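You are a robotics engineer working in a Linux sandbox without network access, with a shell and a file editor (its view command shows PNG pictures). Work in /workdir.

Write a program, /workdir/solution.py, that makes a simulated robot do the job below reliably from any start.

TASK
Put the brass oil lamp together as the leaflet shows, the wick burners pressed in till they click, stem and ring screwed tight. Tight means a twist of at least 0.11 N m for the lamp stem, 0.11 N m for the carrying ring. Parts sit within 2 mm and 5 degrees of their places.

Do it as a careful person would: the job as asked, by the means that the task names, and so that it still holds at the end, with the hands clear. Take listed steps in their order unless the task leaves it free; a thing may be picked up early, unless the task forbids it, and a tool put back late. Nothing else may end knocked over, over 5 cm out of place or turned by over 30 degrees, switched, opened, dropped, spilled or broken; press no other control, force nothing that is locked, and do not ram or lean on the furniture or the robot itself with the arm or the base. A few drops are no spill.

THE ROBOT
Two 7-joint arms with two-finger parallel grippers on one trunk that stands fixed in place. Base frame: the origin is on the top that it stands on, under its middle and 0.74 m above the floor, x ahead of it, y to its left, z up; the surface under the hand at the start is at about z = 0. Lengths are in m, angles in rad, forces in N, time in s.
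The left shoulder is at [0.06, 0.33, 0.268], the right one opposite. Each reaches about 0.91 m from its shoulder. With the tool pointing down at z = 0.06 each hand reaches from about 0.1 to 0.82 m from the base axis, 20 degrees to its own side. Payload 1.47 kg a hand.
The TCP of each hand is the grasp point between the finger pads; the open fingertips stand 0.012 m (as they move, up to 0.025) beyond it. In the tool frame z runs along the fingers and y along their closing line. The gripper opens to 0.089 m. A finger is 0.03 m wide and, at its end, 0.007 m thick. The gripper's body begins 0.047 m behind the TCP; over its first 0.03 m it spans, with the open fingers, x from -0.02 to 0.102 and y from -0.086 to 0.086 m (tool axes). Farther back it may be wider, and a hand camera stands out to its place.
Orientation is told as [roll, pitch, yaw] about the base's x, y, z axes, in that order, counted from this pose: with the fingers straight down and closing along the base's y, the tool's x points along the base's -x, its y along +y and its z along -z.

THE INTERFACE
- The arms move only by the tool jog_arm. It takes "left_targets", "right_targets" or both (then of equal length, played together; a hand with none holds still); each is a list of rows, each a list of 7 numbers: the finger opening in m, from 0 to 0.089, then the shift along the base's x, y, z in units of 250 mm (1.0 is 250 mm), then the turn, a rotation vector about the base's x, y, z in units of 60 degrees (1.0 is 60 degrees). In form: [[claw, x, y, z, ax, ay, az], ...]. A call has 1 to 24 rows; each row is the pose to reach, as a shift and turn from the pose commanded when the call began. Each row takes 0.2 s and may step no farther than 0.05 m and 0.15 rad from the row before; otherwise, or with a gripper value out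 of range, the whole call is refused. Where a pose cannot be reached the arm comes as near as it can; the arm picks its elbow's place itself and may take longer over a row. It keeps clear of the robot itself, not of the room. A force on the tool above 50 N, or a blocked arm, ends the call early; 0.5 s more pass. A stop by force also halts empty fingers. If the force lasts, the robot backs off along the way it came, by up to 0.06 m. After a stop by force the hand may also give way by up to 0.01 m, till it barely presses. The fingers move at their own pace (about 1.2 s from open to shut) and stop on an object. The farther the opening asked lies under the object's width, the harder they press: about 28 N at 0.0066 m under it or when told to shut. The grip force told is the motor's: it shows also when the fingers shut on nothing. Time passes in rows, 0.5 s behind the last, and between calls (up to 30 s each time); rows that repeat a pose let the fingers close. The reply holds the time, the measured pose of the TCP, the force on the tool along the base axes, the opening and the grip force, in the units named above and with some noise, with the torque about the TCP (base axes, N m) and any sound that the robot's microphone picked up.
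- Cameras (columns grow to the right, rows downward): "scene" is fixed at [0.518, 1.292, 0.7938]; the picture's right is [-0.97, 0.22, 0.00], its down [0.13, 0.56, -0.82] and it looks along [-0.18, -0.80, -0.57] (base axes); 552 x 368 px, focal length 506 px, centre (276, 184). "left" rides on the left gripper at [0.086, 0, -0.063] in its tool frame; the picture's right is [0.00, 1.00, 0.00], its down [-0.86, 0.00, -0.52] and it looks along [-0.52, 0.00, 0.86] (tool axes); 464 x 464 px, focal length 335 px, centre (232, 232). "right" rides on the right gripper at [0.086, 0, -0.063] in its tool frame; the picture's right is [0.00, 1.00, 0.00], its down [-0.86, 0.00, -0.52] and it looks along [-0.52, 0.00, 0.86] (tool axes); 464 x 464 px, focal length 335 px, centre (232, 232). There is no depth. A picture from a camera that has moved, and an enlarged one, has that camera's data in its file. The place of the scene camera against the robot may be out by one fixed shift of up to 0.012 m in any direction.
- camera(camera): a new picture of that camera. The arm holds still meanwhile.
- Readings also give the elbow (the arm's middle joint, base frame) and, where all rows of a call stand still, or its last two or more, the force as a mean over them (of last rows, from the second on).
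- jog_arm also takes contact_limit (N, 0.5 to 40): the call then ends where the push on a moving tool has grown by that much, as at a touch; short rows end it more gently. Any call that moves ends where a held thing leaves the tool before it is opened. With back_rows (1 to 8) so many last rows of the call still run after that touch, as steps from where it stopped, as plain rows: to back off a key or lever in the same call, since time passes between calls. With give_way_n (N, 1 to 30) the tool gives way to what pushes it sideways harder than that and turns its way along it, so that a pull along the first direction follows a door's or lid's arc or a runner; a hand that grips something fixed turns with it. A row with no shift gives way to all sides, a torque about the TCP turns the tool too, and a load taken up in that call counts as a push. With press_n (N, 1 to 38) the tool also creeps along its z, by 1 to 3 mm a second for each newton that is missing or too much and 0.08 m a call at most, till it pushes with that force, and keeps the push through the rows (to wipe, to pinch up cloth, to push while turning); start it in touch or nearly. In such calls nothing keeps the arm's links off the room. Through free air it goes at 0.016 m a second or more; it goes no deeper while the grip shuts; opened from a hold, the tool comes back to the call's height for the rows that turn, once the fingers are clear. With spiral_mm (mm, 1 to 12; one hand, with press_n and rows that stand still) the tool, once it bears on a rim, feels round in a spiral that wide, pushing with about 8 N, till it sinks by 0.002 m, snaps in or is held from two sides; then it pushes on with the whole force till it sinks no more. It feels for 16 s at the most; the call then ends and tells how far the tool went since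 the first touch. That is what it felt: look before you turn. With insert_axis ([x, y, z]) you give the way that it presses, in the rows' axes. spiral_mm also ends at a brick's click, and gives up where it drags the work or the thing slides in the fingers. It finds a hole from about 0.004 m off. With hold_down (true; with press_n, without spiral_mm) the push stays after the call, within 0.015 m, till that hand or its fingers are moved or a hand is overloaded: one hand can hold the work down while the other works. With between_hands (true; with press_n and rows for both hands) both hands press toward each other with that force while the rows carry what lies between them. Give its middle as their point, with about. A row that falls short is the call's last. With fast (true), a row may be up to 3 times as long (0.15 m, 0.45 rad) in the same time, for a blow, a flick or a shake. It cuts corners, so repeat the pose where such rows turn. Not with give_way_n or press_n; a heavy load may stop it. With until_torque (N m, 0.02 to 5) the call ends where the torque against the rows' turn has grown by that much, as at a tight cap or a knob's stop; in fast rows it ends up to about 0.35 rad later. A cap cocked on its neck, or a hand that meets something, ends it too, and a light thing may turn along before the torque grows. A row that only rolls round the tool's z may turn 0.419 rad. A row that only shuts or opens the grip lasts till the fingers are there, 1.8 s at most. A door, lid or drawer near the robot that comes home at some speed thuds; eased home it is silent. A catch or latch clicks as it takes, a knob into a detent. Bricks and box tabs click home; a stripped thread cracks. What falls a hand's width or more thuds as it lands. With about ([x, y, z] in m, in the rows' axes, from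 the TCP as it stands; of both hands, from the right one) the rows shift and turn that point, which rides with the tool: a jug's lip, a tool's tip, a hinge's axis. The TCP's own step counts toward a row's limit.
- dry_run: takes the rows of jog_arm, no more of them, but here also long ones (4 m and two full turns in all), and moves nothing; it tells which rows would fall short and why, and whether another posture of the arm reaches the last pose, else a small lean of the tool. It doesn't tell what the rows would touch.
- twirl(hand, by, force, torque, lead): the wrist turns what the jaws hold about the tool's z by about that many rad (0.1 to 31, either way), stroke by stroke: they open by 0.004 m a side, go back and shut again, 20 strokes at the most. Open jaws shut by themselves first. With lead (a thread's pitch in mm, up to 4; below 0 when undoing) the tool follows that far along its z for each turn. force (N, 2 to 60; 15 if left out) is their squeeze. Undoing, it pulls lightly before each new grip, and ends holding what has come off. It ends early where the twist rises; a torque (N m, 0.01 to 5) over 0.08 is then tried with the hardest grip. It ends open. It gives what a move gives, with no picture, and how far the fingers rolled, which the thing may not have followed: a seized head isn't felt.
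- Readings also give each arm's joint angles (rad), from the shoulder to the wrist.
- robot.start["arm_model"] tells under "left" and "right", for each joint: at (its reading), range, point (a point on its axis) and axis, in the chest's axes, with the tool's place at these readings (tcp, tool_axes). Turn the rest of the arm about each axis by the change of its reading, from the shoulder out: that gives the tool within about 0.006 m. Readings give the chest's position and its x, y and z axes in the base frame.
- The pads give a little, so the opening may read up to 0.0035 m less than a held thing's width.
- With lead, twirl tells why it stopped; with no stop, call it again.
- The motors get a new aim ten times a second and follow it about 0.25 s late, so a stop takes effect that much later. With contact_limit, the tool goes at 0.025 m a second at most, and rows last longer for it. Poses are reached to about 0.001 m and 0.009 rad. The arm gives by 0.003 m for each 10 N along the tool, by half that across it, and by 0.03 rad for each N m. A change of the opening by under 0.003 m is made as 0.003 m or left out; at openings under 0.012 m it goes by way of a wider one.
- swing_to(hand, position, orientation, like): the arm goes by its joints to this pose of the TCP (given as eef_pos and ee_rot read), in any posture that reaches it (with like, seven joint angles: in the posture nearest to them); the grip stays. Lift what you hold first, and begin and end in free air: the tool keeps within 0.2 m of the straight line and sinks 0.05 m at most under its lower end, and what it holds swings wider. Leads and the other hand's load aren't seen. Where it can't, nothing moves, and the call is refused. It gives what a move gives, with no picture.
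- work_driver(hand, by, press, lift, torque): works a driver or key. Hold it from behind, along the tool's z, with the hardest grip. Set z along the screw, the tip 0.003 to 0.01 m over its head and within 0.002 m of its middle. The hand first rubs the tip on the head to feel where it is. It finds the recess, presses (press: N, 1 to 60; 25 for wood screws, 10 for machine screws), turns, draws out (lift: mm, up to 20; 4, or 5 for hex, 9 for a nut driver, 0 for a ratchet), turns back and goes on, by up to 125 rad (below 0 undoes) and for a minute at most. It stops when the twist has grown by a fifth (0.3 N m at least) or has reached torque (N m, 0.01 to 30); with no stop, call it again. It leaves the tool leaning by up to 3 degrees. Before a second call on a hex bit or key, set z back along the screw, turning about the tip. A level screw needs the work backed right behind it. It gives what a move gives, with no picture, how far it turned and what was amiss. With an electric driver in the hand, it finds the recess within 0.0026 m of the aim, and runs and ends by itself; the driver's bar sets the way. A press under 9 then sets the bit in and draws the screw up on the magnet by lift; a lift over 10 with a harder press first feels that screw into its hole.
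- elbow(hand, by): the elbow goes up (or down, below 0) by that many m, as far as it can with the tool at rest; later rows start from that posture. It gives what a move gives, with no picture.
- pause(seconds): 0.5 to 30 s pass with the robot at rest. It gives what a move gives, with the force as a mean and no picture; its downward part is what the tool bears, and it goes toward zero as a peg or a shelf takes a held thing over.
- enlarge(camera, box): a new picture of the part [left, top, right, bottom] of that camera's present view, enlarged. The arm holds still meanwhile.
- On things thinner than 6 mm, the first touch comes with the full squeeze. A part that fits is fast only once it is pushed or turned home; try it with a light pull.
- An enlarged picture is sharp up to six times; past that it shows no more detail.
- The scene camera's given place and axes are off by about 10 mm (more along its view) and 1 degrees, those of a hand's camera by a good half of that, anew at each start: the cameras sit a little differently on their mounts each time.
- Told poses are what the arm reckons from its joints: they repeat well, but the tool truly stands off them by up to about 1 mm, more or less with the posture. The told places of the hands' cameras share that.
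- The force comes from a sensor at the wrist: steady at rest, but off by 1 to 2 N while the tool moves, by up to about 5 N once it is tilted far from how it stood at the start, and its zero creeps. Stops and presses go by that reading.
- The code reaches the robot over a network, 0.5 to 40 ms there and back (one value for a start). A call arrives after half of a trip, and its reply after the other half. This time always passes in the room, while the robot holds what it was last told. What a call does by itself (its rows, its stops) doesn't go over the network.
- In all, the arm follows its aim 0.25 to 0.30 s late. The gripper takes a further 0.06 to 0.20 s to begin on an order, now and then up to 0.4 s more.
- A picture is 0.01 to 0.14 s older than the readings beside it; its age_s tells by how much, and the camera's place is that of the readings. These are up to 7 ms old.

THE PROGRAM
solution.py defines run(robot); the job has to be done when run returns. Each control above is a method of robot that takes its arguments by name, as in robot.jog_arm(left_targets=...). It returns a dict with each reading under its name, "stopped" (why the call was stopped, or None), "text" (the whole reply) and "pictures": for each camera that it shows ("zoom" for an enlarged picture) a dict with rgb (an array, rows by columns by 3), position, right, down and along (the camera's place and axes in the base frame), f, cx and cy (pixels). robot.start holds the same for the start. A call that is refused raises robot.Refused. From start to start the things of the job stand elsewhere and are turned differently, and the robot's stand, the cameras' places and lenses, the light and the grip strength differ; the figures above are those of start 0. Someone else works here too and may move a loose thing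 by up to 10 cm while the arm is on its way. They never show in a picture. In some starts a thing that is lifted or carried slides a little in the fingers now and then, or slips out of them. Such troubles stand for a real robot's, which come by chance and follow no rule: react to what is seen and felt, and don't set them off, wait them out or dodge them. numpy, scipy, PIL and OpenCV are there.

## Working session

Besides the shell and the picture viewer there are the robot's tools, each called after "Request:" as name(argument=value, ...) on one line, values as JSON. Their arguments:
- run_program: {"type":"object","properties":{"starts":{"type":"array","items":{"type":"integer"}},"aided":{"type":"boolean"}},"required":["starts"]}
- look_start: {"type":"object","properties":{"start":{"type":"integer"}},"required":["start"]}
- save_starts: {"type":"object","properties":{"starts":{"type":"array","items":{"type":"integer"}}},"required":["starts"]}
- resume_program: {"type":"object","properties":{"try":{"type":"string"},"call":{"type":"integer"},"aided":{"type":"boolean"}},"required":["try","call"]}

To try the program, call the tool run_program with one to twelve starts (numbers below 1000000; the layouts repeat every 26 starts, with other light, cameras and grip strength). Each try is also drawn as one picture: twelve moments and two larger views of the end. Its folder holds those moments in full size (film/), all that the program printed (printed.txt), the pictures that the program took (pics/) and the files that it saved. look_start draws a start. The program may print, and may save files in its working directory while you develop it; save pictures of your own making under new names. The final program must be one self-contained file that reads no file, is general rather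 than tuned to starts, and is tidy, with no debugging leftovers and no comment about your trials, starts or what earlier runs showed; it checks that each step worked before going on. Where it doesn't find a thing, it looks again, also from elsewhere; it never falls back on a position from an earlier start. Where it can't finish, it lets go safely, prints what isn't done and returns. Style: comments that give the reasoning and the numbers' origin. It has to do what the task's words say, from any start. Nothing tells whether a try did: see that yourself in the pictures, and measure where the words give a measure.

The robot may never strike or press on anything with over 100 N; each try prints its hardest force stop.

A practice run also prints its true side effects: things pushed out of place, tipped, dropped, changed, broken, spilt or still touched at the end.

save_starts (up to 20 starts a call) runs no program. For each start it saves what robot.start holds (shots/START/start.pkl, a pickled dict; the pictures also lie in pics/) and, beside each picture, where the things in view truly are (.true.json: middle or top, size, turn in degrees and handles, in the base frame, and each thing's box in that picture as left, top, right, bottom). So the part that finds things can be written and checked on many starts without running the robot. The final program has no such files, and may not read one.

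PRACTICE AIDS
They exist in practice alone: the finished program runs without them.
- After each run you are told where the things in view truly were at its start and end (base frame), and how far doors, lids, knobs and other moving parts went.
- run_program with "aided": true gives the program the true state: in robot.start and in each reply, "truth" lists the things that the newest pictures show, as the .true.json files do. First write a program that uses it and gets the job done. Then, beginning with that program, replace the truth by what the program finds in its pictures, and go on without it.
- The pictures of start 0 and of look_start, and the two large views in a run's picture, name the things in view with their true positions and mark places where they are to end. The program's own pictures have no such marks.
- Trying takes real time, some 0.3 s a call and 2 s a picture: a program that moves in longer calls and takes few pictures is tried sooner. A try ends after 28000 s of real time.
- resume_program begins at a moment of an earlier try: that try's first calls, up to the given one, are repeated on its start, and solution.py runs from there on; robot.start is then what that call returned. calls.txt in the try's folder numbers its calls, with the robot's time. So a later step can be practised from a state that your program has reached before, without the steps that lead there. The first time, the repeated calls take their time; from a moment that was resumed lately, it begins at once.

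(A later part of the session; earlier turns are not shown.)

```bash
cd /workdir && cat src/70_finding.py src/75_looking.py
```

```text
# ---------------------------------------------------------------- finding things on the table

CELL = 4 * MM
PLAN_X, PLAN_Y = np.arange(-0.25, 0.95, CELL), np.arange(-0.85, 0.9, CELL)     # all that the arms reach
PLAN = grid(PLAN_X, PLAN_Y, [0]).reshape(len(PLAN_X), len(PLAN_Y), 3)

# Shares of a model's outline that lie on edges: a plain match, and the least that is believed.
SURE, CREDIBLE = 0.8, 0.7

# The two peg boards: size, and pegs from the middle with x toward the wall.
BOARDS = [((0.123, 0.160, 0.010), [(0.024, -0.040), (-0.036, 0.047), (-0.036, -0.039), (0.024, 0.047)]),
          ((0.142, 0.190, 0.016), [(0.019, 0.040), (0.027, -0.066)])]
PEG = skin(lathe("board", [(3.8, 0), (3.8, 14)], sides=8)[0][1], 3 * MM)


def balance_colours(pictures, arm):
    """Sets the camera's gains so that the table before the robot has its usual colour."""
    own = [p for p in pictures if p.arm is arm]
    table = grid(np.arange(0.1, 0.45, 0.01), np.arange(-0.3, 0.5, 0.01), [0])
    seen = [sample(p.rgb, p.project(table)[0])[p.sees(table) & (unit(p.told[:3, 3] - table)[:, 2] > 0.8)] for p in own]
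    red, yellow = np.median(chroma(np.vstack(seen)), axis=1)
    arm.white = np.exp(np.clip([0.185 - red, 0, yellow - 0.115], -0.2, 0.2)).astype(np.float32)
    for picture in own:
        picture.classify()


def from_above(pictures, material, height):
    """A material's map at one height, averaged over the pictures, and how many saw each cell."""
    total, count = np.zeros((2,) + PLAN.shape[:2], np.float32)
    for picture in pictures:
        uv, depth = picture.project(PLAN + height * EZ)
        steep = picture.told[2, 3] - height > 0.35 * depth
        seen = steep & (depth > 0.03) & (sample(picture.cover, np.round(uv)) > depth)
        total += seen * sample(picture.maps[material], uv)
        count += seen
    return total / np.maximum(count, 1), count


def on_plan(image, points):
    return sample(image, (points[..., 1::-1] - PLAN[0, 0, 1::-1]) / CELL)


def best_placement(layers, yaws):
    """The pose on the table at which the weighted points of each layer (map, points, weight) sum highest."""
    best = (-np.inf, None)
    half = int(max(norm(points).max() for _, points, _ in layers) / CELL) + 2
    for yaw in yaws:
        score = 0
        for image, points, weight in layers:
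            kernel = np.zeros((2 * half + 1,) * 2, np.float32)
            cells = np.round(points @ rot(EZ * yaw).T / CELL).astype(int) + half
            np.add.at(kernel, (cells[:, 0], cells[:, 1]), weight / len(points))
            score = score + cv2.filter2D(image, -1, kernel, borderType=cv2.BORDER_CONSTANT)
        if score.max() > best[0]:
            best = (score.max(), frame(rot(EZ * yaw), PLAN.reshape(-1, 3)[score.argmax()]))
    return best


def leaflet_face(across, heights):
    """Points on the A3 leaflet, which leans back by 27 degrees from the middle of its lower edge."""
    points = grid([0], across, heights)
    return points + 0.51 * points[:, 2:] * EX


def find_leaflet(pictures, world):
    """A pale sheet 0.42 m wide, with the table showing before it and beside it."""
    layers = []
    for height in (0.012, 0.08):
        pale, wood = (from_above(pictures, material, height)[0] for material in ("pale", "wood"))
        face = leaflet_face(np.linspace(-0.2, 0.2, 60), [height])
        layers += [(pale - wood, face, 1), (wood - pale, leaflet_face([-0.235, -0.22, 0.22, 0.235], [height]), 0.6)]
        if height < 0.05:
            layers.append((wood - pale, face - 0.02 * EX, 1))
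    score, T = best_placement(layers, np.arange(0, 360, 3) * DEG)
    if score < 2:
        raise Trouble("the leaflet was not found")
    world.leaflet = T
    across = np.linspace(-0.215, 0.215, 50)
    stand = grid(np.linspace(0, 0.19, 20), across, [0.003])
    world.furniture = np.vstack([world.stand_points, apply(T, leaflet_face(across, np.linspace(0, 0.27, 36))), apply(T, stand)])
    world.wall = (T[:3, 0], apply(T, 0.2 * EX) @ T[:3, 0])


def hide_leaflet(picture, world):
    """Its drawings of the parts must not be taken for the parts."""
    if world.leaflet is not None:
        for y, z in grid(np.linspace(-0.215, 0.129, 5), (0, 0.09, 0.18)):
            patch = apply(world.leaflet, leaflet_face((y, y + 0.086), (z, z + 0.09)))
            picture.block(patch, max(picture.project(patch)[1].min() - 0.03, 0.02))


def find_boards(pictures, world):
    facing = heading(world.leaflet[:3, 0])
    for size, pegs in BOARDS[::-1]:
        board = from_above(pictures, "board", size[2])[0]
        brass = from_above(pictures, "brass", size[2])[0]
        half = np.array(size[:2]) / 2
        patch = grid(*(np.arange(-h - 0.016, h + 0.016, CELL / 2) for h in half), [0])
        beyond = (np.abs(patch[:, :2]) - half).max(1)
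        taken = np.zeros(board.shape, np.float32)
        for other, T in world.boards:
            taken += (np.abs(apply(inv(T), PLAN)[..., :2]) < np.array(other[:2]) / 2).all(-1)
        layers = [(board - brass - taken, patch[beyond < 0], 1), (board - brass, patch[beyond > 0], -1)]
        score, T = best_placement(layers, facing + np.arange(-90, 90, 2) * DEG)
        if score > 0.25:
            top = grid(*((-h, h) for h in half), [size[2]])
            T = refine([Fit([("board", top)], T, ON_TABLE)], pictures, (6, 4, 3)).pose
            world.boards.append((size, T))
            surface = grid(*(np.linspace(-h, h, int(h / 0.00075)) for h in half), [size[2]])
            posts = [thinned(PEG, 2 * MM) + (x, y, size[2]) for x, y in pegs]
            world.furniture = np.vstack([world.furniture, apply(T, np.vstack([surface] + posts))])
            if T[:3, 0] @ world.leaflet[:3, 0] > np.cos(15 * DEG):      # the boards lie square to the wall
                world.wall = (T[:3, 0], apply(world.leaflet, 0.21 * EX) @ T[:3, 0])


def support_height(world, point):
    return max([size[2] for size, T in world.boards
                if (np.abs(apply(inv(T), point)[:2]) < np.array(size[:2]) / 2).all()] + [0.0])


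def find_table_top(pictures, world):
    """The convex patch of wood, less what the robot's three flanges and the leaflet stand on."""
    wood = cv2.morphologyEx((from_above(pictures, "wood", 0)[0] > 0.6).astype(np.uint8), cv2.MORPH_OPEN, np.ones((7, 7)))
    labels = ndimage.label(wood)[0]
    top = np.zeros(wood.shape, np.uint8)
    fill_hull(top, np.argwhere(labels == np.bincount(labels[labels > 0]).argmax())[:, ::-1], 1)
    for flange in world.bases + [np.zeros(3)]:
        top[norm((PLAN - flange)[..., :2]) < 0.06] = 0
    behind, across, _ = np.moveaxis(apply(inv(world.leaflet), PLAN), -1, 0)
    top[((behind > 0) & (np.abs(across) < 0.215)) | (PLAN @ world.wall[0] > world.wall[1] + 0.03)] = 0
    world.top = top


def coloured_spots(pictures, shape, top):
    """Places on the table where the pictures agree on the part's main colour, strongest first."""
    colour = "dull copper" if shape is BURNER else "blue" if shape is BEAD else "brass"
    strength = 0
    for height in (0.007,) if shape is BURNER else (0.008, 0.02, 0.033):
        share, count = from_above(pictures, colour, height)
        strength = np.maximum(strength, cv2.GaussianBlur(share * count / (count + 0.5), (0, 0), 1.2) * top)
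    peaks = (strength == ndimage.maximum_filter(strength, 9)) & (strength > 0.12)
    spots = []
    for spot in PLAN[peaks][np.argsort(-strength[peaks])]:
        if all(norm(spot - s) > max(0.02, 0.5 * min(shape.reach, 0.07)) for s in spots):
            spots.append(spot)
    return spots


def telling_views(pictures, point, count):
    """The sharpest pictures of a point, from differing directions."""
    round_it = point + grid(*[(-0.025, 0, 0.025)] * 2, [0])
    merit = {p: p.sees(round_it).mean() ** 3 * p.f / norm(p.told[:3, 3] - point) for p in pictures if p.sees(point)}
    chosen = []
    while merit and len(chosen) < count:
        chosen.append(max(merit, key=merit.get))
        ray = unit(chosen[-1].told[:3, 3] - point)
        merit = {p: m * min(1, 0.3 + 1.5 * norm(unit(p.told[:3, 3] - point) - ray))
                 for p, m in merit.items() if p is not chosen[-1]}
    return chosen


def likely_poses(name, pictures, world):
    """(score, pose) at each spot of the part's colour that no other part explains, best first."""
    shape, others = KIT[name], world.pieces([name])
    known = np.vstack([apply(T, KIT[n].sparse) for n, T in world.poses.items() if n != name] + [9 * EX])
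    spots = [s for s in coloured_spots(pictures, shape, world.top) if norm(known[:, :2] - s[:2]).min() > 0.004]
    guesses = []
    for spot in spots[:30 if shape is FOOT else 16]:
        views = telling_views(pictures, spot + 0.015 * EZ, 3)
        if views:
            guesses += match(shape, views, spot, min(0.8 * shape.reach, 0.045), others, shape.rests)[:3]
    return sorted(guesses, key=lambda g: -g[0])


def best_fit(shape, poses, pictures, others):
    fits = [refine([Fit(shape.pieces, T, ANYHOW, others)], telling_views(pictures, apply(T, shape.middle), 5))
            for T in poses]
    return max(fits, key=lambda fit: fit.quality)


def squared_up(shape, T):
    """Of the poses that look alike, the one with a level y axis, and the bead's z upward."""
    if shape.fold:
        return T
    axis = -T[:3, 2] if shape is BEAD and T[2, 2] < 0 else T[:3, 2]
    R = rot(EZ * heading(axis)) @ rot(EY * np.arccos(np.clip(axis[2], -1, 1)))
    return frame(R, apply(T, shape.middle) - R @ shape.middle)


def settle(shape, fit, pictures, world):
    """Pictures from above tell height and tilt poorly.  So a part is taken to lie flat on the table
    or a board wherever that suits them as well as the free fit does."""
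    T = squared_up(shape, fit.pose)
    middle, up = apply(T, shape.middle), T[2, :3]
    for rest in shape.rests:
        spins = np.arange(shape.fold) * 2 * np.pi / shape.fold if shape.fold else [heading(up) - heading(rest)]
        turn = min((least_turn(T[:3, :3] @ rot(EZ * spin) @ rest, EZ) for spin in spins), key=norm)
        flat = turned(T, turn, middle)
        drop = apply(flat, shape.corners)[:, 2].min() - support_height(world, middle)
        if norm(turn) < 25 * DEG and abs(drop) < 5 * MM:
            rested = refine([Fit(shape.pieces, shifted(flat, -drop * EZ), ON_TABLE, fit.others)], pictures)
            if rested.quality > fit.quality - 0.03:
                return rested
    fit.pose = T
    return fit


def recognise(name, guess, pictures, world):
    """The best fit near the guessed pose: as guessed, else lying as usual, else any way up."""
    shape, others = KIT[name], world.pieces([name])
    best = best_fit(shape, [guess], pictures, others)
    for rests in (shape.rests, any_way_up(shape)):
        if best.quality < SURE:
            spot = apply(guess, shape.middle)
            found = match(shape, pictures[-3:], spot, 0.6 * min(shape.reach, 0.05), others, rests)
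            best = max(best, best_fit(shape, [T for _, T in found[:6]], pictures, others), key=lambda fit: fit.quality)
    return settle(shape, best, pictures, world)


def calibrate_on_foot(pictures, world):
    """The foot is large enough to be found while the cameras' mounts are still 10 mm off."""
    score, T = max(likely_poses("foot", pictures, world), key=lambda g: g[0], default=(0, None))
    if score < 0.4:
        raise Trouble("the lamp foot was not found")
    fit = Fit(FOOT.pieces, frame(p=np.r_[T[:2, 3], 0]), ON_TABLE)
    world.poses["foot"] = refine([fit], pictures, (16, 12, 8, 5, 3, 2, 1.5), calibrate=True).pose

# ---------------------------------------------------------------- taking pictures

CAMERA_AT = np.array([0.086, 0, -0.063])       # in the tool frame
CAMERA_SLANT = np.arctan2(0.52, 0.86)


def snap(arm, points=None, margin=0.012):
    """A picture with the hand's camera, enlarged to the given points if there are any."""
    if points is not None:
        points = (thinned(points, 0.006)[:, None] + margin * np.vstack([np.eye(3), -np.eye(3)])).reshape(-1, 3)
        local = apply(inv(arm.pose @ arm.camera @ frame(rot(arm.mount[3:]), arm.mount[:3])), points)
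        uv = np.clip(arm.size / 2 + arm.f * local[:, :2] / np.maximum(local[:, 2:], 0.02), 0, arm.size)
        half = np.clip(0.5 * np.ptp(uv, axis=0).max() + 6, arm.size / 11, arm.size / 2)
        centre = np.clip((uv.min(0) + uv.max(0)) / 2, half, arm.size - half)
        box = np.r_[centre - half, centre + half].round().clip(0, arm.size)
        data = arm.call("enlarge", camera=arm.hand, box=box.tolist())["pictures"]["zoom"]
    else:
        data = arm.call("camera", camera=arm.hand)["pictures"][arm.hand]
    picture = Picture(data, arm)
    hide_leaflet(picture, arm.world)
    return picture


def viewing_pose(point, yaw, slant, distance):
    """The tool pose that shows the point a little above the picture's middle, clear of the fingers;
    slant is the angle of the line of sight from straight down."""
    R = tool_axes(yaw, CAMERA_SLANT - slant - 8 * DEG)
    eye = point - distance * (np.sin(slant) * level(yaw) - np.cos(slant) * EZ)
    return frame(R, eye - R @ CAMERA_AT)


def visible_share(eye, points, balls, tool, boxes):
    """How many of the points neither the balls nor a gripper hide from the eye."""
    rays, centres = points - eye, balls[:, :3] - eye
    along = np.clip(centres @ unit(rays).T, 0, norm(rays))
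    misses = (centres ** 2).sum(1)[:, None] - 2 * along * (centres @ unit(rays).T) + along ** 2
    seen = (misses > balls[:, 3:] ** 2).all(0)
    for box in boxes:
        seen &= box_entry(box, apply(inv(tool), eye), rays @ tool[:3, :3]) > 1
    return seen.mean()


def parallax(earlier, ray):
    """What a line of sight adds to an earlier one.  After a side view of upright things, only going
    round them helps."""
    return norm(np.cross(earlier, ray) * (earlier[2] ** 2, earlier[2] ** 2, 1))


def viewing_postures(arm, subjects, distance, slants, earlier):
    """(cost, arm, posture) for seeing all the clouds of points, from another side than the earlier
    pictures did."""
    points = np.vstack(subjects)
    middle = (points.min(0) + points.max(0)) / 2
    poses = [viewing_pose(middle, yaw * DEG, slant * DEG, distance + more)
             for yaw in range(0, 360, 24) for slant in slants for more in (0, 0.1)]
    costs, q = arm.best_postures([[T] for T in poses], arm.width)
    options = list(zip(poses, costs + 0.6, q[:, 0]))
    # Staying put will do if all is in the picture, above the fingers, from a fitting height.
    view = arm.pose @ arm.camera
    x, y, depth = apply(inv(view), points).T
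    slant = np.arccos(unit(view[:3, 3] - middle)[2]) / DEG
    if (np.abs(x) < 0.55 * depth).all() and (np.abs(y + 0.23 * depth) < 0.33 * depth).all() \
            and min(slants) - 12 < slant < max(slants) + 12:
        options.append((arm.pose, 0, arm.q))
    other, things = arm.other, arm.world.tree().data
    things = things[(norm(things - middle) < 0.4) & (cKDTree(points).query(things, distance_upper_bound=0.02)[0] > 0.008)]
    fixed = np.vstack([POST, other.body()[:len(ARM_BALLS)], np.c_[things, np.full(len(things), 0.005)]])
    gripper = other.pose, hand_boxes(other.width)
    ranked = []
    for T, cost, posture in options:
        if np.isfinite(cost) and arm.clearance(posture, planning=True)[0] > 0.025:
            eye = apply(T, CAMERA_AT)
            balls = np.vstack([fixed, arm.body(posture)[:len(ARM_BALLS)]])
            seen = min(visible_share(eye, s[::len(s) // 40 + 1], balls, *gripper) for s in subjects)
            apart = min([parallax(unit(p.camera[:3, 3] - middle), unit(eye - middle)) for p in earlier] + [0.8])
            in_the_way = arm.clearance(posture)[0] < 0.025
            if seen > 0.25:
                ranked.append((cost + 5 * (1 - seen) + 6 * (0.8 - apart) + 6 * (apart < 0.15) + 5 * norm(eye - middle)
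                               + 0.15 * norm(posture - arm.q) + 0.5 * in_the_way, arm, posture))
    return ranked


def look(arms, subjects, slants, earlier=(), margin=0.012):
    """One of the arms goes to where it sees the subjects best, and takes a picture of them."""
    points = np.vstack(subjects)
    distance = 0.17 + 0.55 * min(np.ptp(points, axis=0).max() + 2 * margin, 0.3)
    ranked = sorted((r for arm in arms for r in viewing_postures(arm, subjects, distance, slants, earlier)),
                    key=lambda r: r[0])
    for _, arm, posture in ranked[:3]:
        try:
            arm.travel([posture])
        except NoWay:
            continue
        return snap(arm, points, margin)
    raise NoWay("there is no place to look from")
```

```bash
cd /workdir && cat src/80_grips.py src/85_scout.py
```

```text
# ---------------------------------------------------------------- choosing a grip

# Places on the pads, in the tool's x and z, where the middle of the held stretch may come to lie.
PAD_X, PAD_Z = np.arange(-15, 15.1, 1.5)[:, None] * MM, np.arange(-3, 29, 1.0) * MM
AMPLE, SCANT = 4.5 * MM, 1.3 * MM       # gaps: no worry, and just over the arm's error
PLAY = 14 * MM                          # how much wider than the part the fingers come down
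LET_GO = 7 * MM                         # and how much they open to let go
HOVER = 0.07

Plan = namedtuple("Plan", "cost arm grip width goal postures")


def careful_boxes(opening, shut_to=None):
    """Far from the pads, an error of a degree or two counts: the gripper's body is taken 4 mm larger."""
    boxes = hand_boxes(opening, shut_to)
    boxes[8:] += np.array([[-4], [4]]) * MM
    return boxes


def table_gaps(R, centre, boxes):
    """The gripper's height over the table, for each place of the centre on the pads."""
    return centre[2] + (boxes * R[2]).min(1).sum(1).min() - PAD_X * R[2, 0] - PAD_Z * R[2, 2]


def point_gaps(local, boxes):
    """Likewise its gap to points, which are given from the centre along the tool's axes."""
    squares = np.full((PAD_X.size, PAD_Z.size), AMPLE ** 2, np.float32)
    least, most = np.array([PAD_X.min(), 0, PAD_Z.min()]) - AMPLE, np.array([PAD_X.max(), 0, PAD_Z.max()]) + AMPLE
    for low, high in boxes:
        near = local[(local[:, 1] > low[1] - AMPLE) & (local[:, 1] < high[1] + AMPLE)]
        near = near[((near > low - most) & (near < high - least)).all(1)]
        if len(near):
            dx, dy, dz = (np.maximum(0, np.maximum(low[i] - v, v - high[i])).astype(np.float32) ** 2
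                          for i, v in enumerate(near[:, i, None, None] + by for i, by in enumerate((PAD_X, 0, PAD_Z))))
            squares = np.minimum(squares, (dx + dy + dz).min(0))
    return np.sqrt(squares)


def gap_cost(gaps):
    return np.where(gaps < SCANT, np.inf, (np.maximum(0, AMPLE - gaps) / (3 * MM)) ** 3)


def hold_cost(axis, length, width):
    """A long line of contact, well inside the pads' edges, keeps the part from pivoting."""
    t = np.linspace(-length / 2, length / 2, 21)[:, None, None]
    inside = np.minimum(0.015 - np.abs(PAD_X + t * axis[0]), fingertip(width) - PAD_Z - t * axis[2])
    line = ramp(inside, 0.5 * MM, 3.5 * MM).mean(0) * length
    off_centre = (PAD_X ** 2 + (PAD_Z - 0.008) ** 2) / 0.04 ** 2
    return np.where(line < 1.5 * MM, np.inf, 7 * MM / np.maximum(line, MM) + off_centre)


def tilt_cost(R):
    """Upright tools reach best, and feel forces best."""
    return 0.3 * (np.arccos(np.clip(-R[2, 2], -1, 1)) / (45 * DEG)) ** 2 + 2 * R[2, 1] ** 2


def grip_choices(world, name, pose, goals):
    """(cost, part's pose in the tool frame, width, goal) for every grip with which the gripper has
    room both where the part lies and at a goal."""
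    shape, choices = KIT[name], []
    for hold in shape.holds:
        centre, width = hold.centre, hold.width
        own = graded(shape.cloud, centre) - centre
        taking, leaving = careful_boxes(width + PLAY, width), careful_boxes(width + LET_GO, width)
        surroundings, at_goal = {}, {}

        def room_cost(T, R, boxes):
            place, R = apply(T, centre), T[:3, :3] @ R
            gaps = table_gaps(R, place, boxes)
            if R[2, 2] > 0.1 or abs(R[2, 1]) > 0.72 or gaps.max() < SCANT:
                return np.inf
            key = tuple(place.round(4))
            if key not in surroundings:
                surroundings[key] = world.points(place, [name]) - place
            return gap_cost(np.minimum(gaps, point_gaps(surroundings[key] @ R, boxes))) + tilt_cost(R)

        for pitch, around in grid(np.arange(-180, 180, 7.5), hold.sides) * DEG:
            R = hold.axes @ tool_axes(around, pitch)
            if min(goal[2, :3] @ R[:, 2] for goal in goals) > 0.1:
                continue
            cost = room_cost(pose, R, taking)
            if np.isinf(cost).all():
                continue
            local = own @ R
            beside = local[np.abs(local[:, 1]) > width / 2 + 0.5 * MM]       # the rest lies between the pads
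            cost = cost + hold_cost(hold.axes[:, 2] @ R, hold.length, width) + gap_cost(np.minimum(
                point_gaps(beside, taking[[0, 1, 2, 4, 5, 6]]), point_gaps(local, taking[[3, *range(7, 13)]])))
            for goal in goals if np.isfinite(cost).any() else []:
                key = tuple(np.r_[(goal[:3, :3] @ R).ravel(), apply(goal, centre)].round(3))
                if key not in at_goal:
                    at_goal[key] = room_cost(goal, R, leaving)
                total = cost + at_goal[key]
                i, k = np.unravel_index(total.argmin(), total.shape)
                if np.isfinite(total[i, k]):
                    choices.append((total[i, k], frame(R.T, (PAD_X[i, 0], 0, PAD_Z[k]) - R.T @ centre), width, goal))
    return sorted(choices, key=lambda c: c[0])


def upward(tool, by):
    """The way straight up from a pose, which is the way down to it too."""
    return [shifted(tool, h * EZ) for h in np.linspace(0, by, 3)]


def way_is_free(world, tool, by, boxes, without):
    points = world.points(apply(tool, 0.015 * EZ), without)
    return all(hand_gap(shifted(tool, h * EZ), boxes, points) > 0.6 * MM for h in np.arange(0, by, 0.006))


def plan_transfer(arms, world, name, pose, goals, rise):
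    """The cheapest way for one hand to take the part and lower it by rise to one of the goals, or None."""
    choices, known, best = grip_choices(world, name, pose, goals), {}, None

    def reaching(arm, tools, by, opening):
        """Costs and postures, worked out once for tool poses within a centimetre or so of each other."""
        keys = [(arm, by, *T[:3, :3].round(2).ravel(), *(T[:3, 3] / 0.015).round()) for T in tools]
        new = {key: T for key, T in zip(keys, tools) if key not in known}
        if new:
            known.update(zip(new, zip(*arm.best_postures([upward(T, by) for T in new.values()], opening))))
        return [known[key] for key in keys]

    for first in range(0, len(choices), 300):
        batch = choices[first:first + 300]
        if best and best.cost < batch[0][0] + 0.7:
            break
        opening, plans = max(c[2] for c in batch) + PLAY, []
        for arm in arms:
            takes = reaching(arm, [pose @ inv(c[1]) for c in batch], HOVER, opening)
            takes = [(c, take) for c, take in zip(batch, takes) if np.isfinite(take[0])]
            puts = reaching(arm, [c[3] @ inv(c[1]) for c, _ in takes], rise, opening)
            plans += [Plan(c[0] + take[0] + put[0], arm, *c[1:], take[1]) for (c, take), put in zip(takes, puts)]
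        for plan in sorted(plans, key=lambda p: p.cost)[:40]:
            if plan.cost >= (best.cost if best else np.inf):
                break
            boxes = hand_boxes(plan.width + PLAY, plan.width)
            if way_is_free(world, pose @ inv(plan.grip), HOVER, boxes, [name]):
                best = plan
    return best


def best_way(arms, world, tools, by, opening, without, shut_to=None, stroke=()):
    """Of several tool poses, the one that an arm best comes straight down to, and from which it can
    make the motions of the stroke: (arm, index, postures)."""
    boxes, points = careful_boxes(opening, shut_to), world.points(apply(tools[0], 0.015 * EZ), without)
    paths = [[motion @ T for motion in stroke[::-1]] + upward(T, by) for T in tools]
    gaps = [min(hand_gap(T, boxes, points) for T in path[:-2]) for path in paths]
    room = [gap_cost(max(g, SCANT)) + tilt_cost(T) + 100 * (g <= 0) for g, T in zip(gaps, tools)]
    ways = []
    for arm in arms:
        costs, postures = arm.best_postures(paths, opening)
        ways += [(cost + room[i], arm, i, postures[i]) for i, cost in enumerate(costs) if np.isfinite(cost)]
    for _, arm, i, postures in sorted(ways, key=lambda w: w[0]):
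        if way_is_free(world, tools[i], by, hand_boxes(opening, shut_to), without):
            return arm, i, postures
    raise NoWay("no hand gets there")


def free_spots(world, name):
    """A few places on the table with room all round, handy for both arms."""
    spots = grid(np.arange(0.2, 0.6, 0.02), np.arange(-0.4, 0.6, 0.02), [0])
    spots = spots[on_plan(cv2.erode(world.top, np.ones((35, 35))), spots) > 0]
    things = np.vstack([world.furniture] + [apply(T, KIT[n].sparse) for n, T in world.poses.items() if n != name])
    room = cKDTree(things[:, :2]).query(spots[:, :2])[0]
    merit = np.minimum(room, 0.14) - 0.3 * sum(np.maximum(0, np.abs(norm(spots - base) - 0.45) - 0.1) for base in world.bases)
    chosen = []
    for i in np.argsort(-merit):
        if room[i] > min(KIT[name].reach, 0.065) + 0.015 and all(norm(spots[i] - s) > 0.1 for s in chosen):
            chosen.append(spots[i])
    return chosen[:4]


# ---------------------------------------------------------------- knowing where things are

YAWS = np.arange(0, 360, 15) * DEG


def look_round(arm):
    """Five pictures all round, by turning the wrist alone."""
    q, pictures = arm.q, []
    for q[6] in np.linspace(2.5, -2.5, 5) * (1 if q[6] > 0 else -1):
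        arm.swing(q)
        pictures.append(snap(arm))
    return pictures


def spun(T, yaws):
    return [T @ frame(rot(EZ * yaw)) for yaw in yaws]


class Scout:
    """Keeps the world's poses true, by sending the hands' cameras to look."""

    def __init__(self, world, arms):
        self.world, self.arms = world, arms
        self.built = ["foot"]          # what the lamp consists of so far
        self.last_seen = {}            # where to begin the search for a part that is missing

    @property
    def free_arms(self):
        return [arm for arm in self.arms if not arm.load]

    def survey(self):
        """Pictures from well above the tallest thing, then a first map and the cameras' true mounts."""
        world = self.world
        for arm in self.arms:
            arm.jog((0.42 - arm.pose[2, 3]) * EZ, step=0.03)
        pictures = [p for arm in self.arms for p in look_round(arm)]
        with suppress(Trouble):
            find_leaflet(pictures, world)
        for arm in sorted(self.arms, key=lambda a: a.pose[1, 3] * a.kin.shoulder[1]):
            station = (0.27, 0.48 * arm.kin.shoulder[1], 0.33)      # between the bases, where the arms hid the table
            costs, q = arm.best_postures([[frame(tool_axes(yaw), station)] for yaw in (0, 3)], OPEN)
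            arm.go(q[costs.argmin(), 0])
        pictures += [p for arm in self.arms for p in look_round(arm)]
        for arm in self.arms:
            balance_colours(pictures, arm)
        find_leaflet(pictures, world)
        for picture in pictures:
            hide_leaflet(picture, world)
        find_table_top(pictures, world)
        calibrate_on_foot(pictures, world)
        find_boards(pictures, world)
        doubtful = []
        for name in list(KIT)[1:]:
            guesses = [T for score, T in likely_poses(name, pictures, world)[:3] if score > 0]
            fit = best_fit(KIT[name], guesses, pictures, world.pieces()) if guesses else None
            if fit and fit.quality > 0.4:
                world.poses[name] = fit.pose
            if not fit or fit.quality < CREDIBLE:
                doubtful.append(name)
        for arm in self.arms:
            arm.choose_parkings()
        self.calibrate(pictures)
        for name in doubtful:
            with suppress(Trouble):        # it is sought again when its turn comes
                self.locate(name)

    def calibrate(self, pictures):
        """Close views of the foot's rim from four sides fix each mount to about half a millimetre."""
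        foot, close = self.world.poses["foot"], []
        for arm in self.arms:
            own = []
            for slants in ((8,), (35,), (45, 55), (25,)):
                with suppress(NoWay):
                    own.append(look([arm], [apply(foot, FOOT.sparse)], slants, own[-2:]))
            close += own
        fit = refine([Fit(FOOT.pieces, foot, ON_TABLE)], pictures + close, calibrate=True)
        self.world.poses["foot"] = fit.pose
        if np.mean([fit.qualities.get(p, 0) > 0.5 for p in close]) < 0.8 and pictures:
            self.locate_lamp()
            self.calibrate([])

    def examine(self, name, guess):
        """Close pictures from two or three sides; tells whether the part is there."""
        shape, pictures = KIT[name], []
        colours = {colour for colour, _ in shape.pieces} - {"pale", "steel"}
        for slants in ((35, 50) if shape is STEM else (8, 22), (40, 52), (25, 45)):
            points = apply(guess, shape.sparse)
            pictures.append(look(self.free_arms, [points], slants, pictures, margin=0.016))
            if sum(pictures[-1].shows(colour, points).mean() for colour in colours) < 0.05:
                return False
            if len(pictures) > 1:
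                fit = recognise(name, guess, pictures, self.world)
                if fit.quality > CREDIBLE and sum(q > 0.55 for q in fit.qualities.values()) > 1:
                    self.world.poses[name] = fit.pose
                    return True
                guess = fit.pose if fit.quality > 0.4 else guess
        return False

    def locate(self, name):
        """Measures a loose part where it was; if it is gone, searches the table from there outward."""
        world, shape = self.world, KIT[name]
        if name in world.poses:
            self.last_seen[name] = apply(world.poses[name], shape.middle)
            if self.examine(name, world.poses[name]):
                return
            del world.poses[name]
        last = self.last_seen.get(name, 0.2 * EX) * (1, 1, 0)
        centres = grid(np.arange(0.05, 0.8, 0.22), np.arange(-0.6, 0.85, 0.24), [0])
        pictures, tried = [], []
        for centre in [last] + sorted(centres, key=lambda c: norm(c - last)):
            patch = centre + grid(*[np.linspace(-0.12, 0.12, 9)] * 2, [0.02])
            patch = patch[on_plan(world.top, patch) > 0]
            if len(patch) < 10:
                continue
            with suppress(NoWay):
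                for _ in range(2):
                    pictures.append(look(self.free_arms, [patch], (10, 28), pictures[-1:]))
                for score, T in likely_poses(name, pictures, world)[:9]:
                    spot = apply(T, shape.middle)
                    if score > 0.03 and all(norm(spot - s) > 0.03 for s in tried):
                        tried.append(spot)
                        if self.examine(name, T):
                            return
        raise Trouble(f"the {shape.name} was not found")

    def shift_lamp(self, by):
        for name in self.built:
            self.world.poses[name] = shifted(self.world.poses[name], by * (1, 1, 0))

    def locate_lamp(self):
        before = self.world.poses["foot"]
        try:
            self.locate("foot")
            by = self.world.poses["foot"][:3, 3] - before[:3, 3]
        finally:
            self.world.poses["foot"] = before
        self.shift_lamp(by)

    def measure(self, arm, name, guesses, stiffness, target, point):
        """Fits a part and the piece of the lamp that it goes on (at point) to the same pictures: one by the
        working arm as it stands and more by the other.  The arms' errors then cancel between the two,
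        and both poses come out as the working arm reckons them.  Gives the part's pose."""
        world, shape, base = self.world, KIT[name], self.world.poses[target]
        seat = apply(base, KIT[target].sparse)
        subjects = [apply(guesses[0], shape.sparse), seat[norm(seat - point) < (0.05 if target == "stem" else 0.085)]]
        if target == "stem":
            subjects[1] = subjects[1][subjects[1][:, 2] > max(apply(world.poses[n], KIT[n].corners)[:, 2].max()
                                                              for n in self.built if n != "stem") - 0.025]
        rest = world.pieces([name, target])
        pictures = [snap(arm, np.vstack(subjects), 0.008) if arm else look(self.arms, subjects, (45, 60, 75))]
        telling = pictures
        for slants in ((55, 70), (45, 60, 75), (35, 55, 80)):
            pictures.append(look([arm.other] if arm else self.arms, subjects, slants, telling))
            lamp = first_good(KIT[target], spun(base, [0, *YAWS[1:8]] if target == "font" else [0]), pictures,
                              freedom((20, 20, 1.5), (1, 1, 20) if target == "font" else 0.05),
                              rest + placed(shape.pieces, guesses[0]))
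            part = first_good(shape, guesses, pictures, stiffness, rest + placed(lamp.pieces, lamp.pose))
            lamp.others, lamp.pivot = rest + placed(shape.pieces, part.pose), apply(inv(lamp.pose), point)
            part.pivot = np.zeros(3)
            refine([part, lamp], pictures, (4, 3, 2, 2, 1.4, 1, 0.7, 0.5), anchor=arm and pictures[0])
            if min(part.quality, lamp.quality) > 0.6 and part.spread < 0.13 * MM * len(pictures):
                by = apply(lamp.pose, lamp.pivot * EZ) - apply(base, lamp.pivot * EZ)
                self.shift_lamp(by)
                if target == "font":
                    world.poses[target] = shifted(lamp.pose, -by * EZ)
                return shifted(part.pose, -by * EZ)
            telling = pictures if pictures[0] in lamp.qualities else pictures[1:]
        if lamp.quality < 0.6:
            raise LampLost("the lamp is not where it was")
        raise Misplaced(f"the {shape.name} is not as expected")


class LampLost(Trouble):
    """The pictures do not show the lamp at its place."""


class Misplaced(Trouble):
    """They show the lamp, but not the part as it should be."""


def first_good(shape, guesses, pictures, stiffness, others):
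    """The fit from the first guess that leads to a plain match, else the best."""
    fits = []
    for T in guesses:
        fits.append(refine([Fit(shape.pieces, T, stiffness, others)], pictures))
        if fits[-1].quality > SURE:
            break
    return max(fits, key=lambda fit: fit.quality)
```

```bash
cd /workdir && cat src/90_job.py
```

```text
# ---------------------------------------------------------------- the job

# Heights over the table, from stacking the models: where each part's lower end belongs,
# the top of the foot's stud, and the stem's shoulder and threaded tip.
SEATS = {"stem": 0.040, "bead": 0.086, "font": 0.118, "lid": 0.162, "shield": 0.192, "ring": 0.234}
STUD, SHOULDER, TIP = 0.052, 0.234, 0.246
STANDOFF = 0.018        # a part is measured this far above what it goes on
PITCH = {"stem": 1.25 * MM, "ring": 1.0 * MM}       # M8 and M6
TIGHT = {"stem": 0.21, "ring": 0.28}                # N m: well over the 0.11 asked, as a reading may be 0.05 off
LAST_TURN = 48 * DEG    # the twist builds up over 30 degrees, and the pads may slip by 15 before they bite
HARDEST_PRESS = 42      # N: push fits take up to 35, and the arm stops itself at 50
ATTEMPTS = 8


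def rolled(q):
    """The posture with the wrist turned every way."""
    return [np.r_[q[:6], a] for a in np.arange(-3, 3, 0.5)]


def flute_grips(stem):
    """Slanted grips all round the stem's fluted part; the pads' lower corner stays 5 mm above the foot."""
    return [frame(R, stem[:3, 3] + 0.02 * EZ - R @ (0.004, 0, 0.014)) for R in (tool_axes(yaw, -39 * DEG) for yaw in YAWS)]


def upright_tools(part, height, opening, yaws=YAWS):
    """Upright tools on the part's axis, with the fingertips at that height of the part."""
    return [frame(tool_axes(heading(part[:3, 0]) + yaw), part[:3, 3] + (height + fingertip(opening)) * EZ) for yaw in yaws]


class Job:
    def __init__(self, robot):
        readings = dict(robot.start)
        self.world = World([np.add(readings["arm_model"][hand]["point"][0], readings["chest position"]) * (1, 1, 0)
                            for hand in HANDS])
        self.arms = left, right = [Arm(robot, hand, readings, self.world) for hand in HANDS]
        left.other, right.other = right, left
        self.scout = Scout(self.world, self.arms)
        self.built = self.scout.built
        self.taken_from = None         # where the part in the hand lay

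    # -- where parts go

    def on_axis(self, height):
        return np.r_[self.world.poses["foot"][:2, 3], height]

    def mouths(self, name):
        """The piece of the lamp that takes the part, and the points where the two can first meet."""
        if KIT[name] is not BURNER:
            return ("foot", [self.on_axis(STUD)]) if name == "stem" else ("stem", [self.on_axis(TIP)])
        taken = [self.world.poses[n][:3, 3] for n in self.built if KIT[n] is BURNER]
        return "font", [cup for cup in apply(self.world.poses["font"], CUPS) if all(norm(cup - t) > 0.03 for t in taken)]

    def depth(self, name):
        """How far the part goes beyond that point."""
        return SHANK if KIT[name] is BURNER else (STUD if name == "stem" else TIP) - SEATS[name]

    def goals(self, name):
        """The leaflet shows the shield's plate midway between two spouts; other parts may face any way."""
        yaws = heading(self.world.poses["font"][:3, 0]) + YAWS[::8] if name == "shield" else YAWS
        return [frame(rot(EZ * yaw), mouth - self.depth(name) * EZ) for mouth in self.mouths(name)[1] for yaw in yaws]

    # -- taking parts up

    def plan_onward(self, name, pose):
        return plan_transfer(self.arms, self.world, name, pose, self.goals(name), self.depth(name) + 2 * STANDOFF)

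    def stagings(self, name):
        """Groups of poses on free spots of the table from which the part can go on to the lamp."""
        shape = KIT[name]
        for spot in free_spots(self.world, name):
            poses = [shifted(T, spot) for T in resting_poses(shape, shape.rests[:1])]
            for group in [spun(poses[0], YAWS)] if lean(poses[0]) < DEG else [[T] for T in poses[::3]]:
                yield group

    def plan_staging(self, name):
        pose, best = self.world.poses[name], None
        for goals in self.stagings(name):
            if KIT[name].fold == 0 and len(goals) == 1:
                goals = spun(goals[0], YAWS)
            plan = plan_transfer(self.arms, self.world, name, pose, goals, HOVER)
            onward = plan and self.plan_onward(name, squared_up(KIT[name], plan.goal))
            if onward and (not best or plan.cost + onward.cost < best[0]):
                best = (plan.cost + onward.cost, plan)
                if onward.cost < 3:
                    break

    def fetch(self, name):
        """Takes the part in a grip that suits the lamp, if need be by way of a better place on the table."""
        for _ in range(3):
            self.scout.locate(name)
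            plan = self.plan_onward(name, self.world.poses[name])
            staging = self.plan_staging(name) if not plan or plan.cost > 4 else None
            if plan and not (staging and staging.cost + 0.5 < plan.cost):
                return self.pick(name, plan)
            if not staging:
                break
            self.put_down(self.pick(name, staging), [staging.goal])
        raise Trouble(f"there is no way to take the {KIT[name].name}")

    def pick(self, name, plan):
        arm, shape, pose = plan.arm, KIT[name], self.world.poses[name]
        arm.grip(plan.width + PLAY)
        arm.travel(plan.postures)
        arm.move(shifted(pose @ inv(plan.grip), 0.8 * HOVER * EZ))
        # A last look, as the part may have been moved while the arm was on its way.
        picture = snap(arm, apply(pose, shape.sparse))
        stiffness = freedom((20, 20, 0.05), (0.02, 0.02, 0.02 if lean(pose) < 45 * DEG and not shape.fold else 20))
        fit = refine([Fit(shape.pieces, pose, stiffness, self.world.pieces([name]))], [picture], anchor=picture)
        if fit.qualities and (fit.quality < 0.55 or gap(fit.pose, pose)[0] > 5 * MM):
            raise Trouble(f"the {shape.name} is no longer where it was")
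        tool = fit.pose @ inv(plan.grip)
        arm.move(shifted(tool, 0.035 * EZ), contact_limit=6)
        free = arm.force()
        if arm.lower(tool[2, 3] + 6 * MM, 4) > 2 * MM or arm.lower(tool[2, 3], 4, 1.5 * MM) > 3 * MM:
            raise Trouble(f"the fingers met something on their way to the {shape.name}")
        if arm.force()[2] - free[2] > 1:
            arm.jog(1.2 * MM * EZ)
        arm.grip(plan.width - 10 * MM)
        if abs(arm.width - plan.width + MM) > 3 * MM:
            raise Trouble(f"the fingers closed to {arm.width / MM:.0f} mm on the {shape.name}")
        arm.load = Load(name, shifted(plan.grip, (tool[:3, 3] - arm.pose[:3, 3]) @ tool[:3, :3] * (1, 0, 1)), plan.width)
        self.taken_from = self.world.poses.pop(name)
        arm.jog(0.02 * EZ, contact_limit=15)
        arm.withdraw()
        self.check_load(arm)
        return arm

    def check_load(self, arm):
        if not arm.holding:
            raise Trouble(f"the {KIT[arm.load.name].name} slipped out of the fingers")

    def carry(self, arm, goals, rise):
        """Brings the load above the goal that the arm can lower it to best, and gives that goal."""
        _, grip, width = arm.load
        _, i, postures = best_way([arm], self.world, [goal @ inv(grip) for goal in goals], rise, width + LET_GO, (), width)
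        arm.travel(postures)
        self.check_load(arm)
        return goals[i]

    def let_go(self, arm):
        name, grip, width = arm.load
        self.world.poses[name], arm.load = arm.pose @ grip, None
        arm.grip(width + LET_GO)
        arm.withdraw()

    def put_down(self, arm, goals):
        height = (self.carry(arm, goals, HOVER) @ inv(arm.load.grip))[2, 3]
        if arm.lower(height + 6 * MM, 4) < 2 * MM:
            arm.lower(height - 1.5 * MM, 2.5, 1.2 * MM)
        self.let_go(arm)

    # -- bringing parts to the lamp

    def line_up(self, name):
        """Ends with the part upright in a hand, a little over the point where it meets the lamp.
        Gives the arm, and the tool's pose in which the two meet."""
        arm = next((a for a in self.arms if a.load), None) or self.fetch(name)
        depth, goal = self.depth(name), None
        for _ in range(4):
            if goal is None:
                goal = self.carry(arm, self.goals(name), depth + 2 * STANDOFF)
            arm.move(shifted(goal @ inv(arm.load.grip), (depth + STANDOFF) * EZ), contact_limit=6)
            part = self.measure_load(arm)
            mouth = min(self.mouths(name)[1], key=lambda m: norm(m - part[:3, 3]))
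            goal = frame(rot(least_turn(part[:3, 2], EZ)) @ part[:3, :3], mouth - depth * EZ)
            if name == "shield":
                goal = min(self.goals(name), key=lambda g: gap(g, part)[1])
            tool = goal @ inv(arm.load.grip)
            off, askew = norm((part - goal)[:2, 3]), gap(part, goal)[1]
            if off > 0.02 or askew > 8 * DEG or not way_is_free(self.world, tool, depth, hand_boxes(arm.width), ()):
                goal = None
            elif off < 6 * MM and askew < 3 * DEG:
                arm.make_room(arm.postures_along(upward(tool, depth)[::-1]))
                arm.move(shifted(tool, (depth + STANDOFF / 2) * EZ), contact_limit=4)
                return arm, shifted(tool, depth * EZ)
        raise Trouble(f"the {KIT[name].name} could not be lined up")

    def measure_load(self, arm):
        """A part in the fingers can shift along the pads and pivot between them, but hardly otherwise."""
        name, tool = arm.load.name, arm.pose
        part, closing = tool @ arm.load.grip, tool[:3, 1]
        guesses = [shifted(turned(part, closing * angle * DEG, apply(tool, 0.018 * EZ)), -sunk * MM * EZ)
                   for angle in (0, -12, 12, -25, 25, -40, 40) for sunk in (0, 7)]
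        across = unit(np.cross(closing, part[:3, 2]))
        stiffness = freedom(8, (5 if name == "font" else 0.3, 15, 5), np.c_[across, closing, np.cross(across, closing)])
        target, mouths = self.mouths(name)
        part = self.scout.measure(arm, name, guesses, stiffness, target, min(mouths, key=lambda m: norm(m - part[:3, 3])))
        arm.load = arm.load._replace(grip=inv(tool) @ part)
        return part

    def inspect(self, name, arm=None):
        """Measures a part that was let go on the lamp; gives how far it stands above its seat."""
        pose = self.world.poses[name]
        target, mouths = self.mouths(name)
        mouth = min(mouths, key=lambda m: norm(m - pose[:3, 3]))
        point = mouth if target != "stem" else self.on_axis(min(pose[2, 3] + KIT[name].height + 0.02, TIP))
        guesses = spun(pose, YAWS[:24 // KIT[name].fold] if KIT[name].fold else [0])
        pose = self.world.poses[name] = self.scout.measure(arm, name, guesses, ANYHOW, target, point)
        mouth = min(self.mouths(name)[1], key=lambda m: norm(m - pose[:3, 3]))
        if norm((pose[:3, 3] - mouth)[:2]) > 2 * MM or lean(pose) > 8 * DEG:
            raise Misplaced(f"the {KIT[name].name} is not on its place")
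        if name != "font":
            self.world.poses[name] = frame(rot(EZ * heading(pose[:3, 0])), np.r_[mouth[:2], pose[2, 3]])
        return pose[2, 3] - SEATS.get(name, mouth[2] - SHANK)

    def enter(self, name, least, most):
        """Lowers the part into or over its mate, by between least and most.  Where it bears on an edge
        instead, it is lifted off and tried again all round, within the arm's error.
        Gives the arm, and the tool's height at which the two met."""
        arm, meeting = self.line_up(name)
        height = 2 * MM
        for radius, angle in [(0, 0), (0, 0), *grid((0.6, 1.1), (0, 120, 240, 60, 180, 300))]:
            arm.zero_in(shifted(meeting, radius * MM * level(angle * DEG) + height * EZ))
            left = arm.lower(meeting[2, 3] - most, 3, MM)
            self.check_load(arm)
            if left < most - least:
                return arm, meeting[2, 3]
            height = left - most + 2.5 * MM
        raise Trouble(f"the {KIT[name].name} did not go in")

    def is_started(self, name):
        """Whether an earlier attempt left the part on the lamp, or it fell into place."""
        pose = self.world.poses.get(name)
        if pose is None or min(norm((pose[:3, 3] - mouth)[:2]) for mouth in self.mouths(name)[1]) > 5 * MM:
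            return False
        with suppress(Misplaced):
            self.inspect(name)
            return True
        return False

    def reach_for(self, name, tools, opening, shut_to=None, stroke=()):
        """Brings an empty hand down to a part on the lamp; tools gives the poses to choose from,
        for the part's pose.  Gives the arm."""
        arm, i, postures = best_way(self.arms, self.world, tools(self.world.poses[name]), 0.05,
                                    opening, [name], shut_to, stroke)
        arm.grip(opening)
        arm.travel(postures)
        arm.at_work = True
        self.inspect(name, arm)
        tool = min(tools(self.world.poses[name]), key=lambda T: gap(T, arm.pose)[1])
        arm.make_room(postures)
        arm.zero_in(shifted(tool, 0.025 * EZ))
        if arm.lower(tool[2, 3], 4, 3 * MM) > 2 * MM:
            raise Trouble(f"the fingers met something on their way to the {KIT[name].name}")
        return arm

    # -- the steps

    def thread_on(self, name):
        """Bead, font, lid and shield are guided down the stem till they rest on what is below."""
        if self.is_started(name) and self.sits(name):
            return
        if name == "shield" and len(self.scout.free_arms) == 2:
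            self.inspect("font")       # for the way its spouts point
        arm, meeting = self.enter(name, TIP - SHOULDER + 4 * MM, TIP - SHOULDER + 6 * MM)
        seated = meeting - self.depth(name)
        if arm.lower(seated + 4 * MM, 8) > 2 * MM:
            raise Trouble(f"the {KIT[name].name} jammed on the stem")
        arm.lower(seated - 2 * MM, 2.5, 0.8 * MM)
        self.let_go(arm)
        self.inspect(name)
        if not self.sits(name):
            raise Trouble(f"the {KIT[name].name} does not sit right")

    def sits(self, name):
        """By its last measured pose.  A part that hangs on an edge stands at least 6 mm too high."""
        pose = self.world.poses[name]
        facing = name != "shield" or min(gap(goal, pose)[1] for goal in self.goals(name)) < 3.5 * DEG
        return facing and abs(pose[2, 3] - SEATS[name]) < 3 * MM

    def press_in(self, name):
        """A burner drops into its cup but for the last millimetre.  Then the fingertips push on its
        shoulder, either side of the wick, till it clicks."""
        if not self.is_started(name):
            self.let_go(self.enter(name, SHANK - 4 * MM, SHANK)[0])
        arm = self.reach_for(name, lambda burner: upright_tools(burner, 0.027, 0.0095), 0.0095)
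        free, clicks = arm.force()[2], arm.clicks
        arm.lower(arm.pose[2, 3] - 7 * MM, 2, 0.8 * MM)
        touch = arm.pose
        for _ in range(24):
            arm.jog(-1.5 * MM * EZ, rest=2)
            push = arm.reading("mean force")[2] - free
            if arm.clicks > clicks or push > HARDEST_PRESS or gap(arm.pose, touch)[0] > 8 * MM:
                break
        arm.jog(0.04 * EZ, step=3 * MM)
        arm.withdraw()
        # One that stays silent under the hardest push, and stands flush, had clicked before.
        if self.inspect(name) > (1.2 if arm.clicks > clicks else 0.6 if push > HARDEST_PRESS else -9) * MM:
            raise Trouble("the wick burner has not clicked home")

    def run_down(self, name, height, speed):
        """Sets the stem or ring on its thread, takes it from above with the fingertips at that height,
        and turns it by half turns till it stiffens.  Gives the arm, its open fingers round the part."""
        if not self.is_started(name):
            self.let_go(self.enter(name, 4.5 * MM, 10 * MM)[0])
        yaws = YAWS[::12] if name == "ring" else YAWS
        arm = self.reach_for(name, lambda part: upright_tools(part, height, 0.008, yaws), 0.03, 0.008)
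        arm.make_room(rolled(arm.q))
        clockwise = -np.sign(arm.kin.jacobian(arm.kin.links(arm.q))[0, 5, 6])
        for _ in range(12):            # either thread is four turns long
            stroke = np.pi / 2 - clockwise * arm.q[6]
            if stroke > 0:
                arm.grip(0)
                if abs(arm.width - 0.008) > 3 * MM:
                    raise Trouble(f"the fingers closed to {arm.width / MM:.0f} mm on the {KIT[name].name}")
                if arm.jog(-PITCH[name] * stroke / (2 * np.pi) * EZ, -stroke * EZ, turn_step=speed, until_torque=0.08)["stopped"]:
                    break
            arm.grip(0.056 if name == "ring" else 0.02)       # wide enough to pass round the ring's loop
            arm.jog(turn=np.pi * EZ, turn_step=0.4)
        arm.grip(0.02)
        return arm

    def tighten(self, arm, name):
        """Grips and turns in small steps till the twist stands at TIGHT.  The hand presses down with
        some 5 N meanwhile, so that the foot does not turn on the table.  Tells whether it got there."""
        axis = self.on_axis(0)
        free = arm.twist(axis)
        arm.grip(0)
        arm.jog(-2 * MM * EZ)
        turned_by, twist = 0, 0
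        while turned_by < LAST_TURN and twist < TIGHT[name]:
            step = (3 if twist < 0.12 else 1.5) * DEG
            arm.jog(turn=-step * EZ, turn_step=1.5 * DEG, about=((axis - arm.pose[:3, 3]) * (1, 1, 0)).tolist())
            turned_by, twist = turned_by + step, arm.twist(axis) - free
        arm.grip(arm.width + PLAY)
        arm.withdraw()
        return twist >= TIGHT[name]

    def screw_in_stem(self, name):
        """The pads slip on the thin rod at 0.1 N m, so the last twist is given on the fluted part."""
        self.run_down(name, 0.168, 0.3).withdraw()
        if self.inspect(name) > 1.2 * MM:
            raise Trouble("the lamp stem is not screwed down")
        stroke = [turned(np.eye(4), -a * EZ, self.on_axis(0)) for a in np.linspace(0, LAST_TURN, 5)[1:]]
        if not self.tighten(self.reach_for(name, flute_grips, 0.04, 0.025, stroke), name):
            raise Trouble("the lamp stem is not tight")

    def screw_on_ring(self, name):
        if not self.tighten(self.run_down(name, 0.042, 0.1), name):
            raise Trouble("the carrying ring is not tight")
        if self.inspect(name) > 2.5 * MM:
            raise Trouble("the carrying ring is not screwed down")

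    # -- the whole job

    def set_aside(self, arm):
        """Puts the load on a free spot of the table, else back where it lay."""
        for goals in [*self.stagings(arm.load.name), [self.taken_from]]:
            with suppress(NoWay):
                return self.put_down(arm, goals)

    def free_hands(self):
        """After trouble: notes a lost part, lets go of anything that is not carried, and backs off."""
        for arm in self.arms:
            if arm.load and not arm.holding:
                (name, grip, _), arm.load = arm.load, None
                self.scout.last_seen[name] = place = apply(arm.pose, grip[:3, 3])
                seat = min(self.goals(name), key=lambda goal: gap(goal, arm.pose @ grip))
                if norm((seat[:3, 3] - place)[:2]) < 0.02:
                    self.world.poses[name] = seat
            if not arm.load and arm.reading("finger_force") > 5:
                arm.grip(arm.width + PLAY)
            arm.withdraw()

    def mount(self, name, step):
        """Tries a step till it works.  Every second failure, the table is looked over afresh."""
        trouble = None
        for attempt in range(ATTEMPTS):
            try:
                if trouble:
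                    self.free_hands()
                    if isinstance(trouble, LampLost) or attempt % 2 == 0:
                        self.scout.locate_lamp()
                    if attempt % 2 == 0:
                        self.start_afresh(name)
                step(name)
                self.built.append(name)
                return
            except Trouble as error:
                trouble = error
                print(f"{name}: {trouble}")
        raise trouble

    def start_afresh(self, name):
        for other in KIT:
            if other != name and other not in self.built:
                with suppress(Trouble):
                    self.scout.locate(other)
        for arm in self.arms:
            if arm.load:
                self.set_aside(arm)

    def assemble(self):
        self.scout.survey()
        for name, step in (("stem", self.screw_in_stem), ("bead", self.thread_on), ("font", self.thread_on),
                           ("burner 1", self.press_in), ("burner 2", self.press_in), ("burner 3", self.press_in),
                           ("lid", self.thread_on), ("shield", self.thread_on), ("ring", self.screw_on_ring)):
            self.mount(name, step)

    def stand_clear(self):
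        self.free_hands()
        for arm in self.arms:
            if arm.load:
                self.set_aside(arm)
        for arm in self.arms:
            if arm.parkings:
                with suppress(NoWay):
                    arm.go(arm.parkings[0])


def run(robot):
    job = Job(robot)
    try:
        job.assemble()
        print("The lamp is assembled.")
    except Trouble as trouble:
        print(f"Stopped, because {trouble}.  Not mounted: {', '.join(n for n in KIT if n not in job.built)}.")
    with suppress(Trouble):
        job.stand_clear()
```

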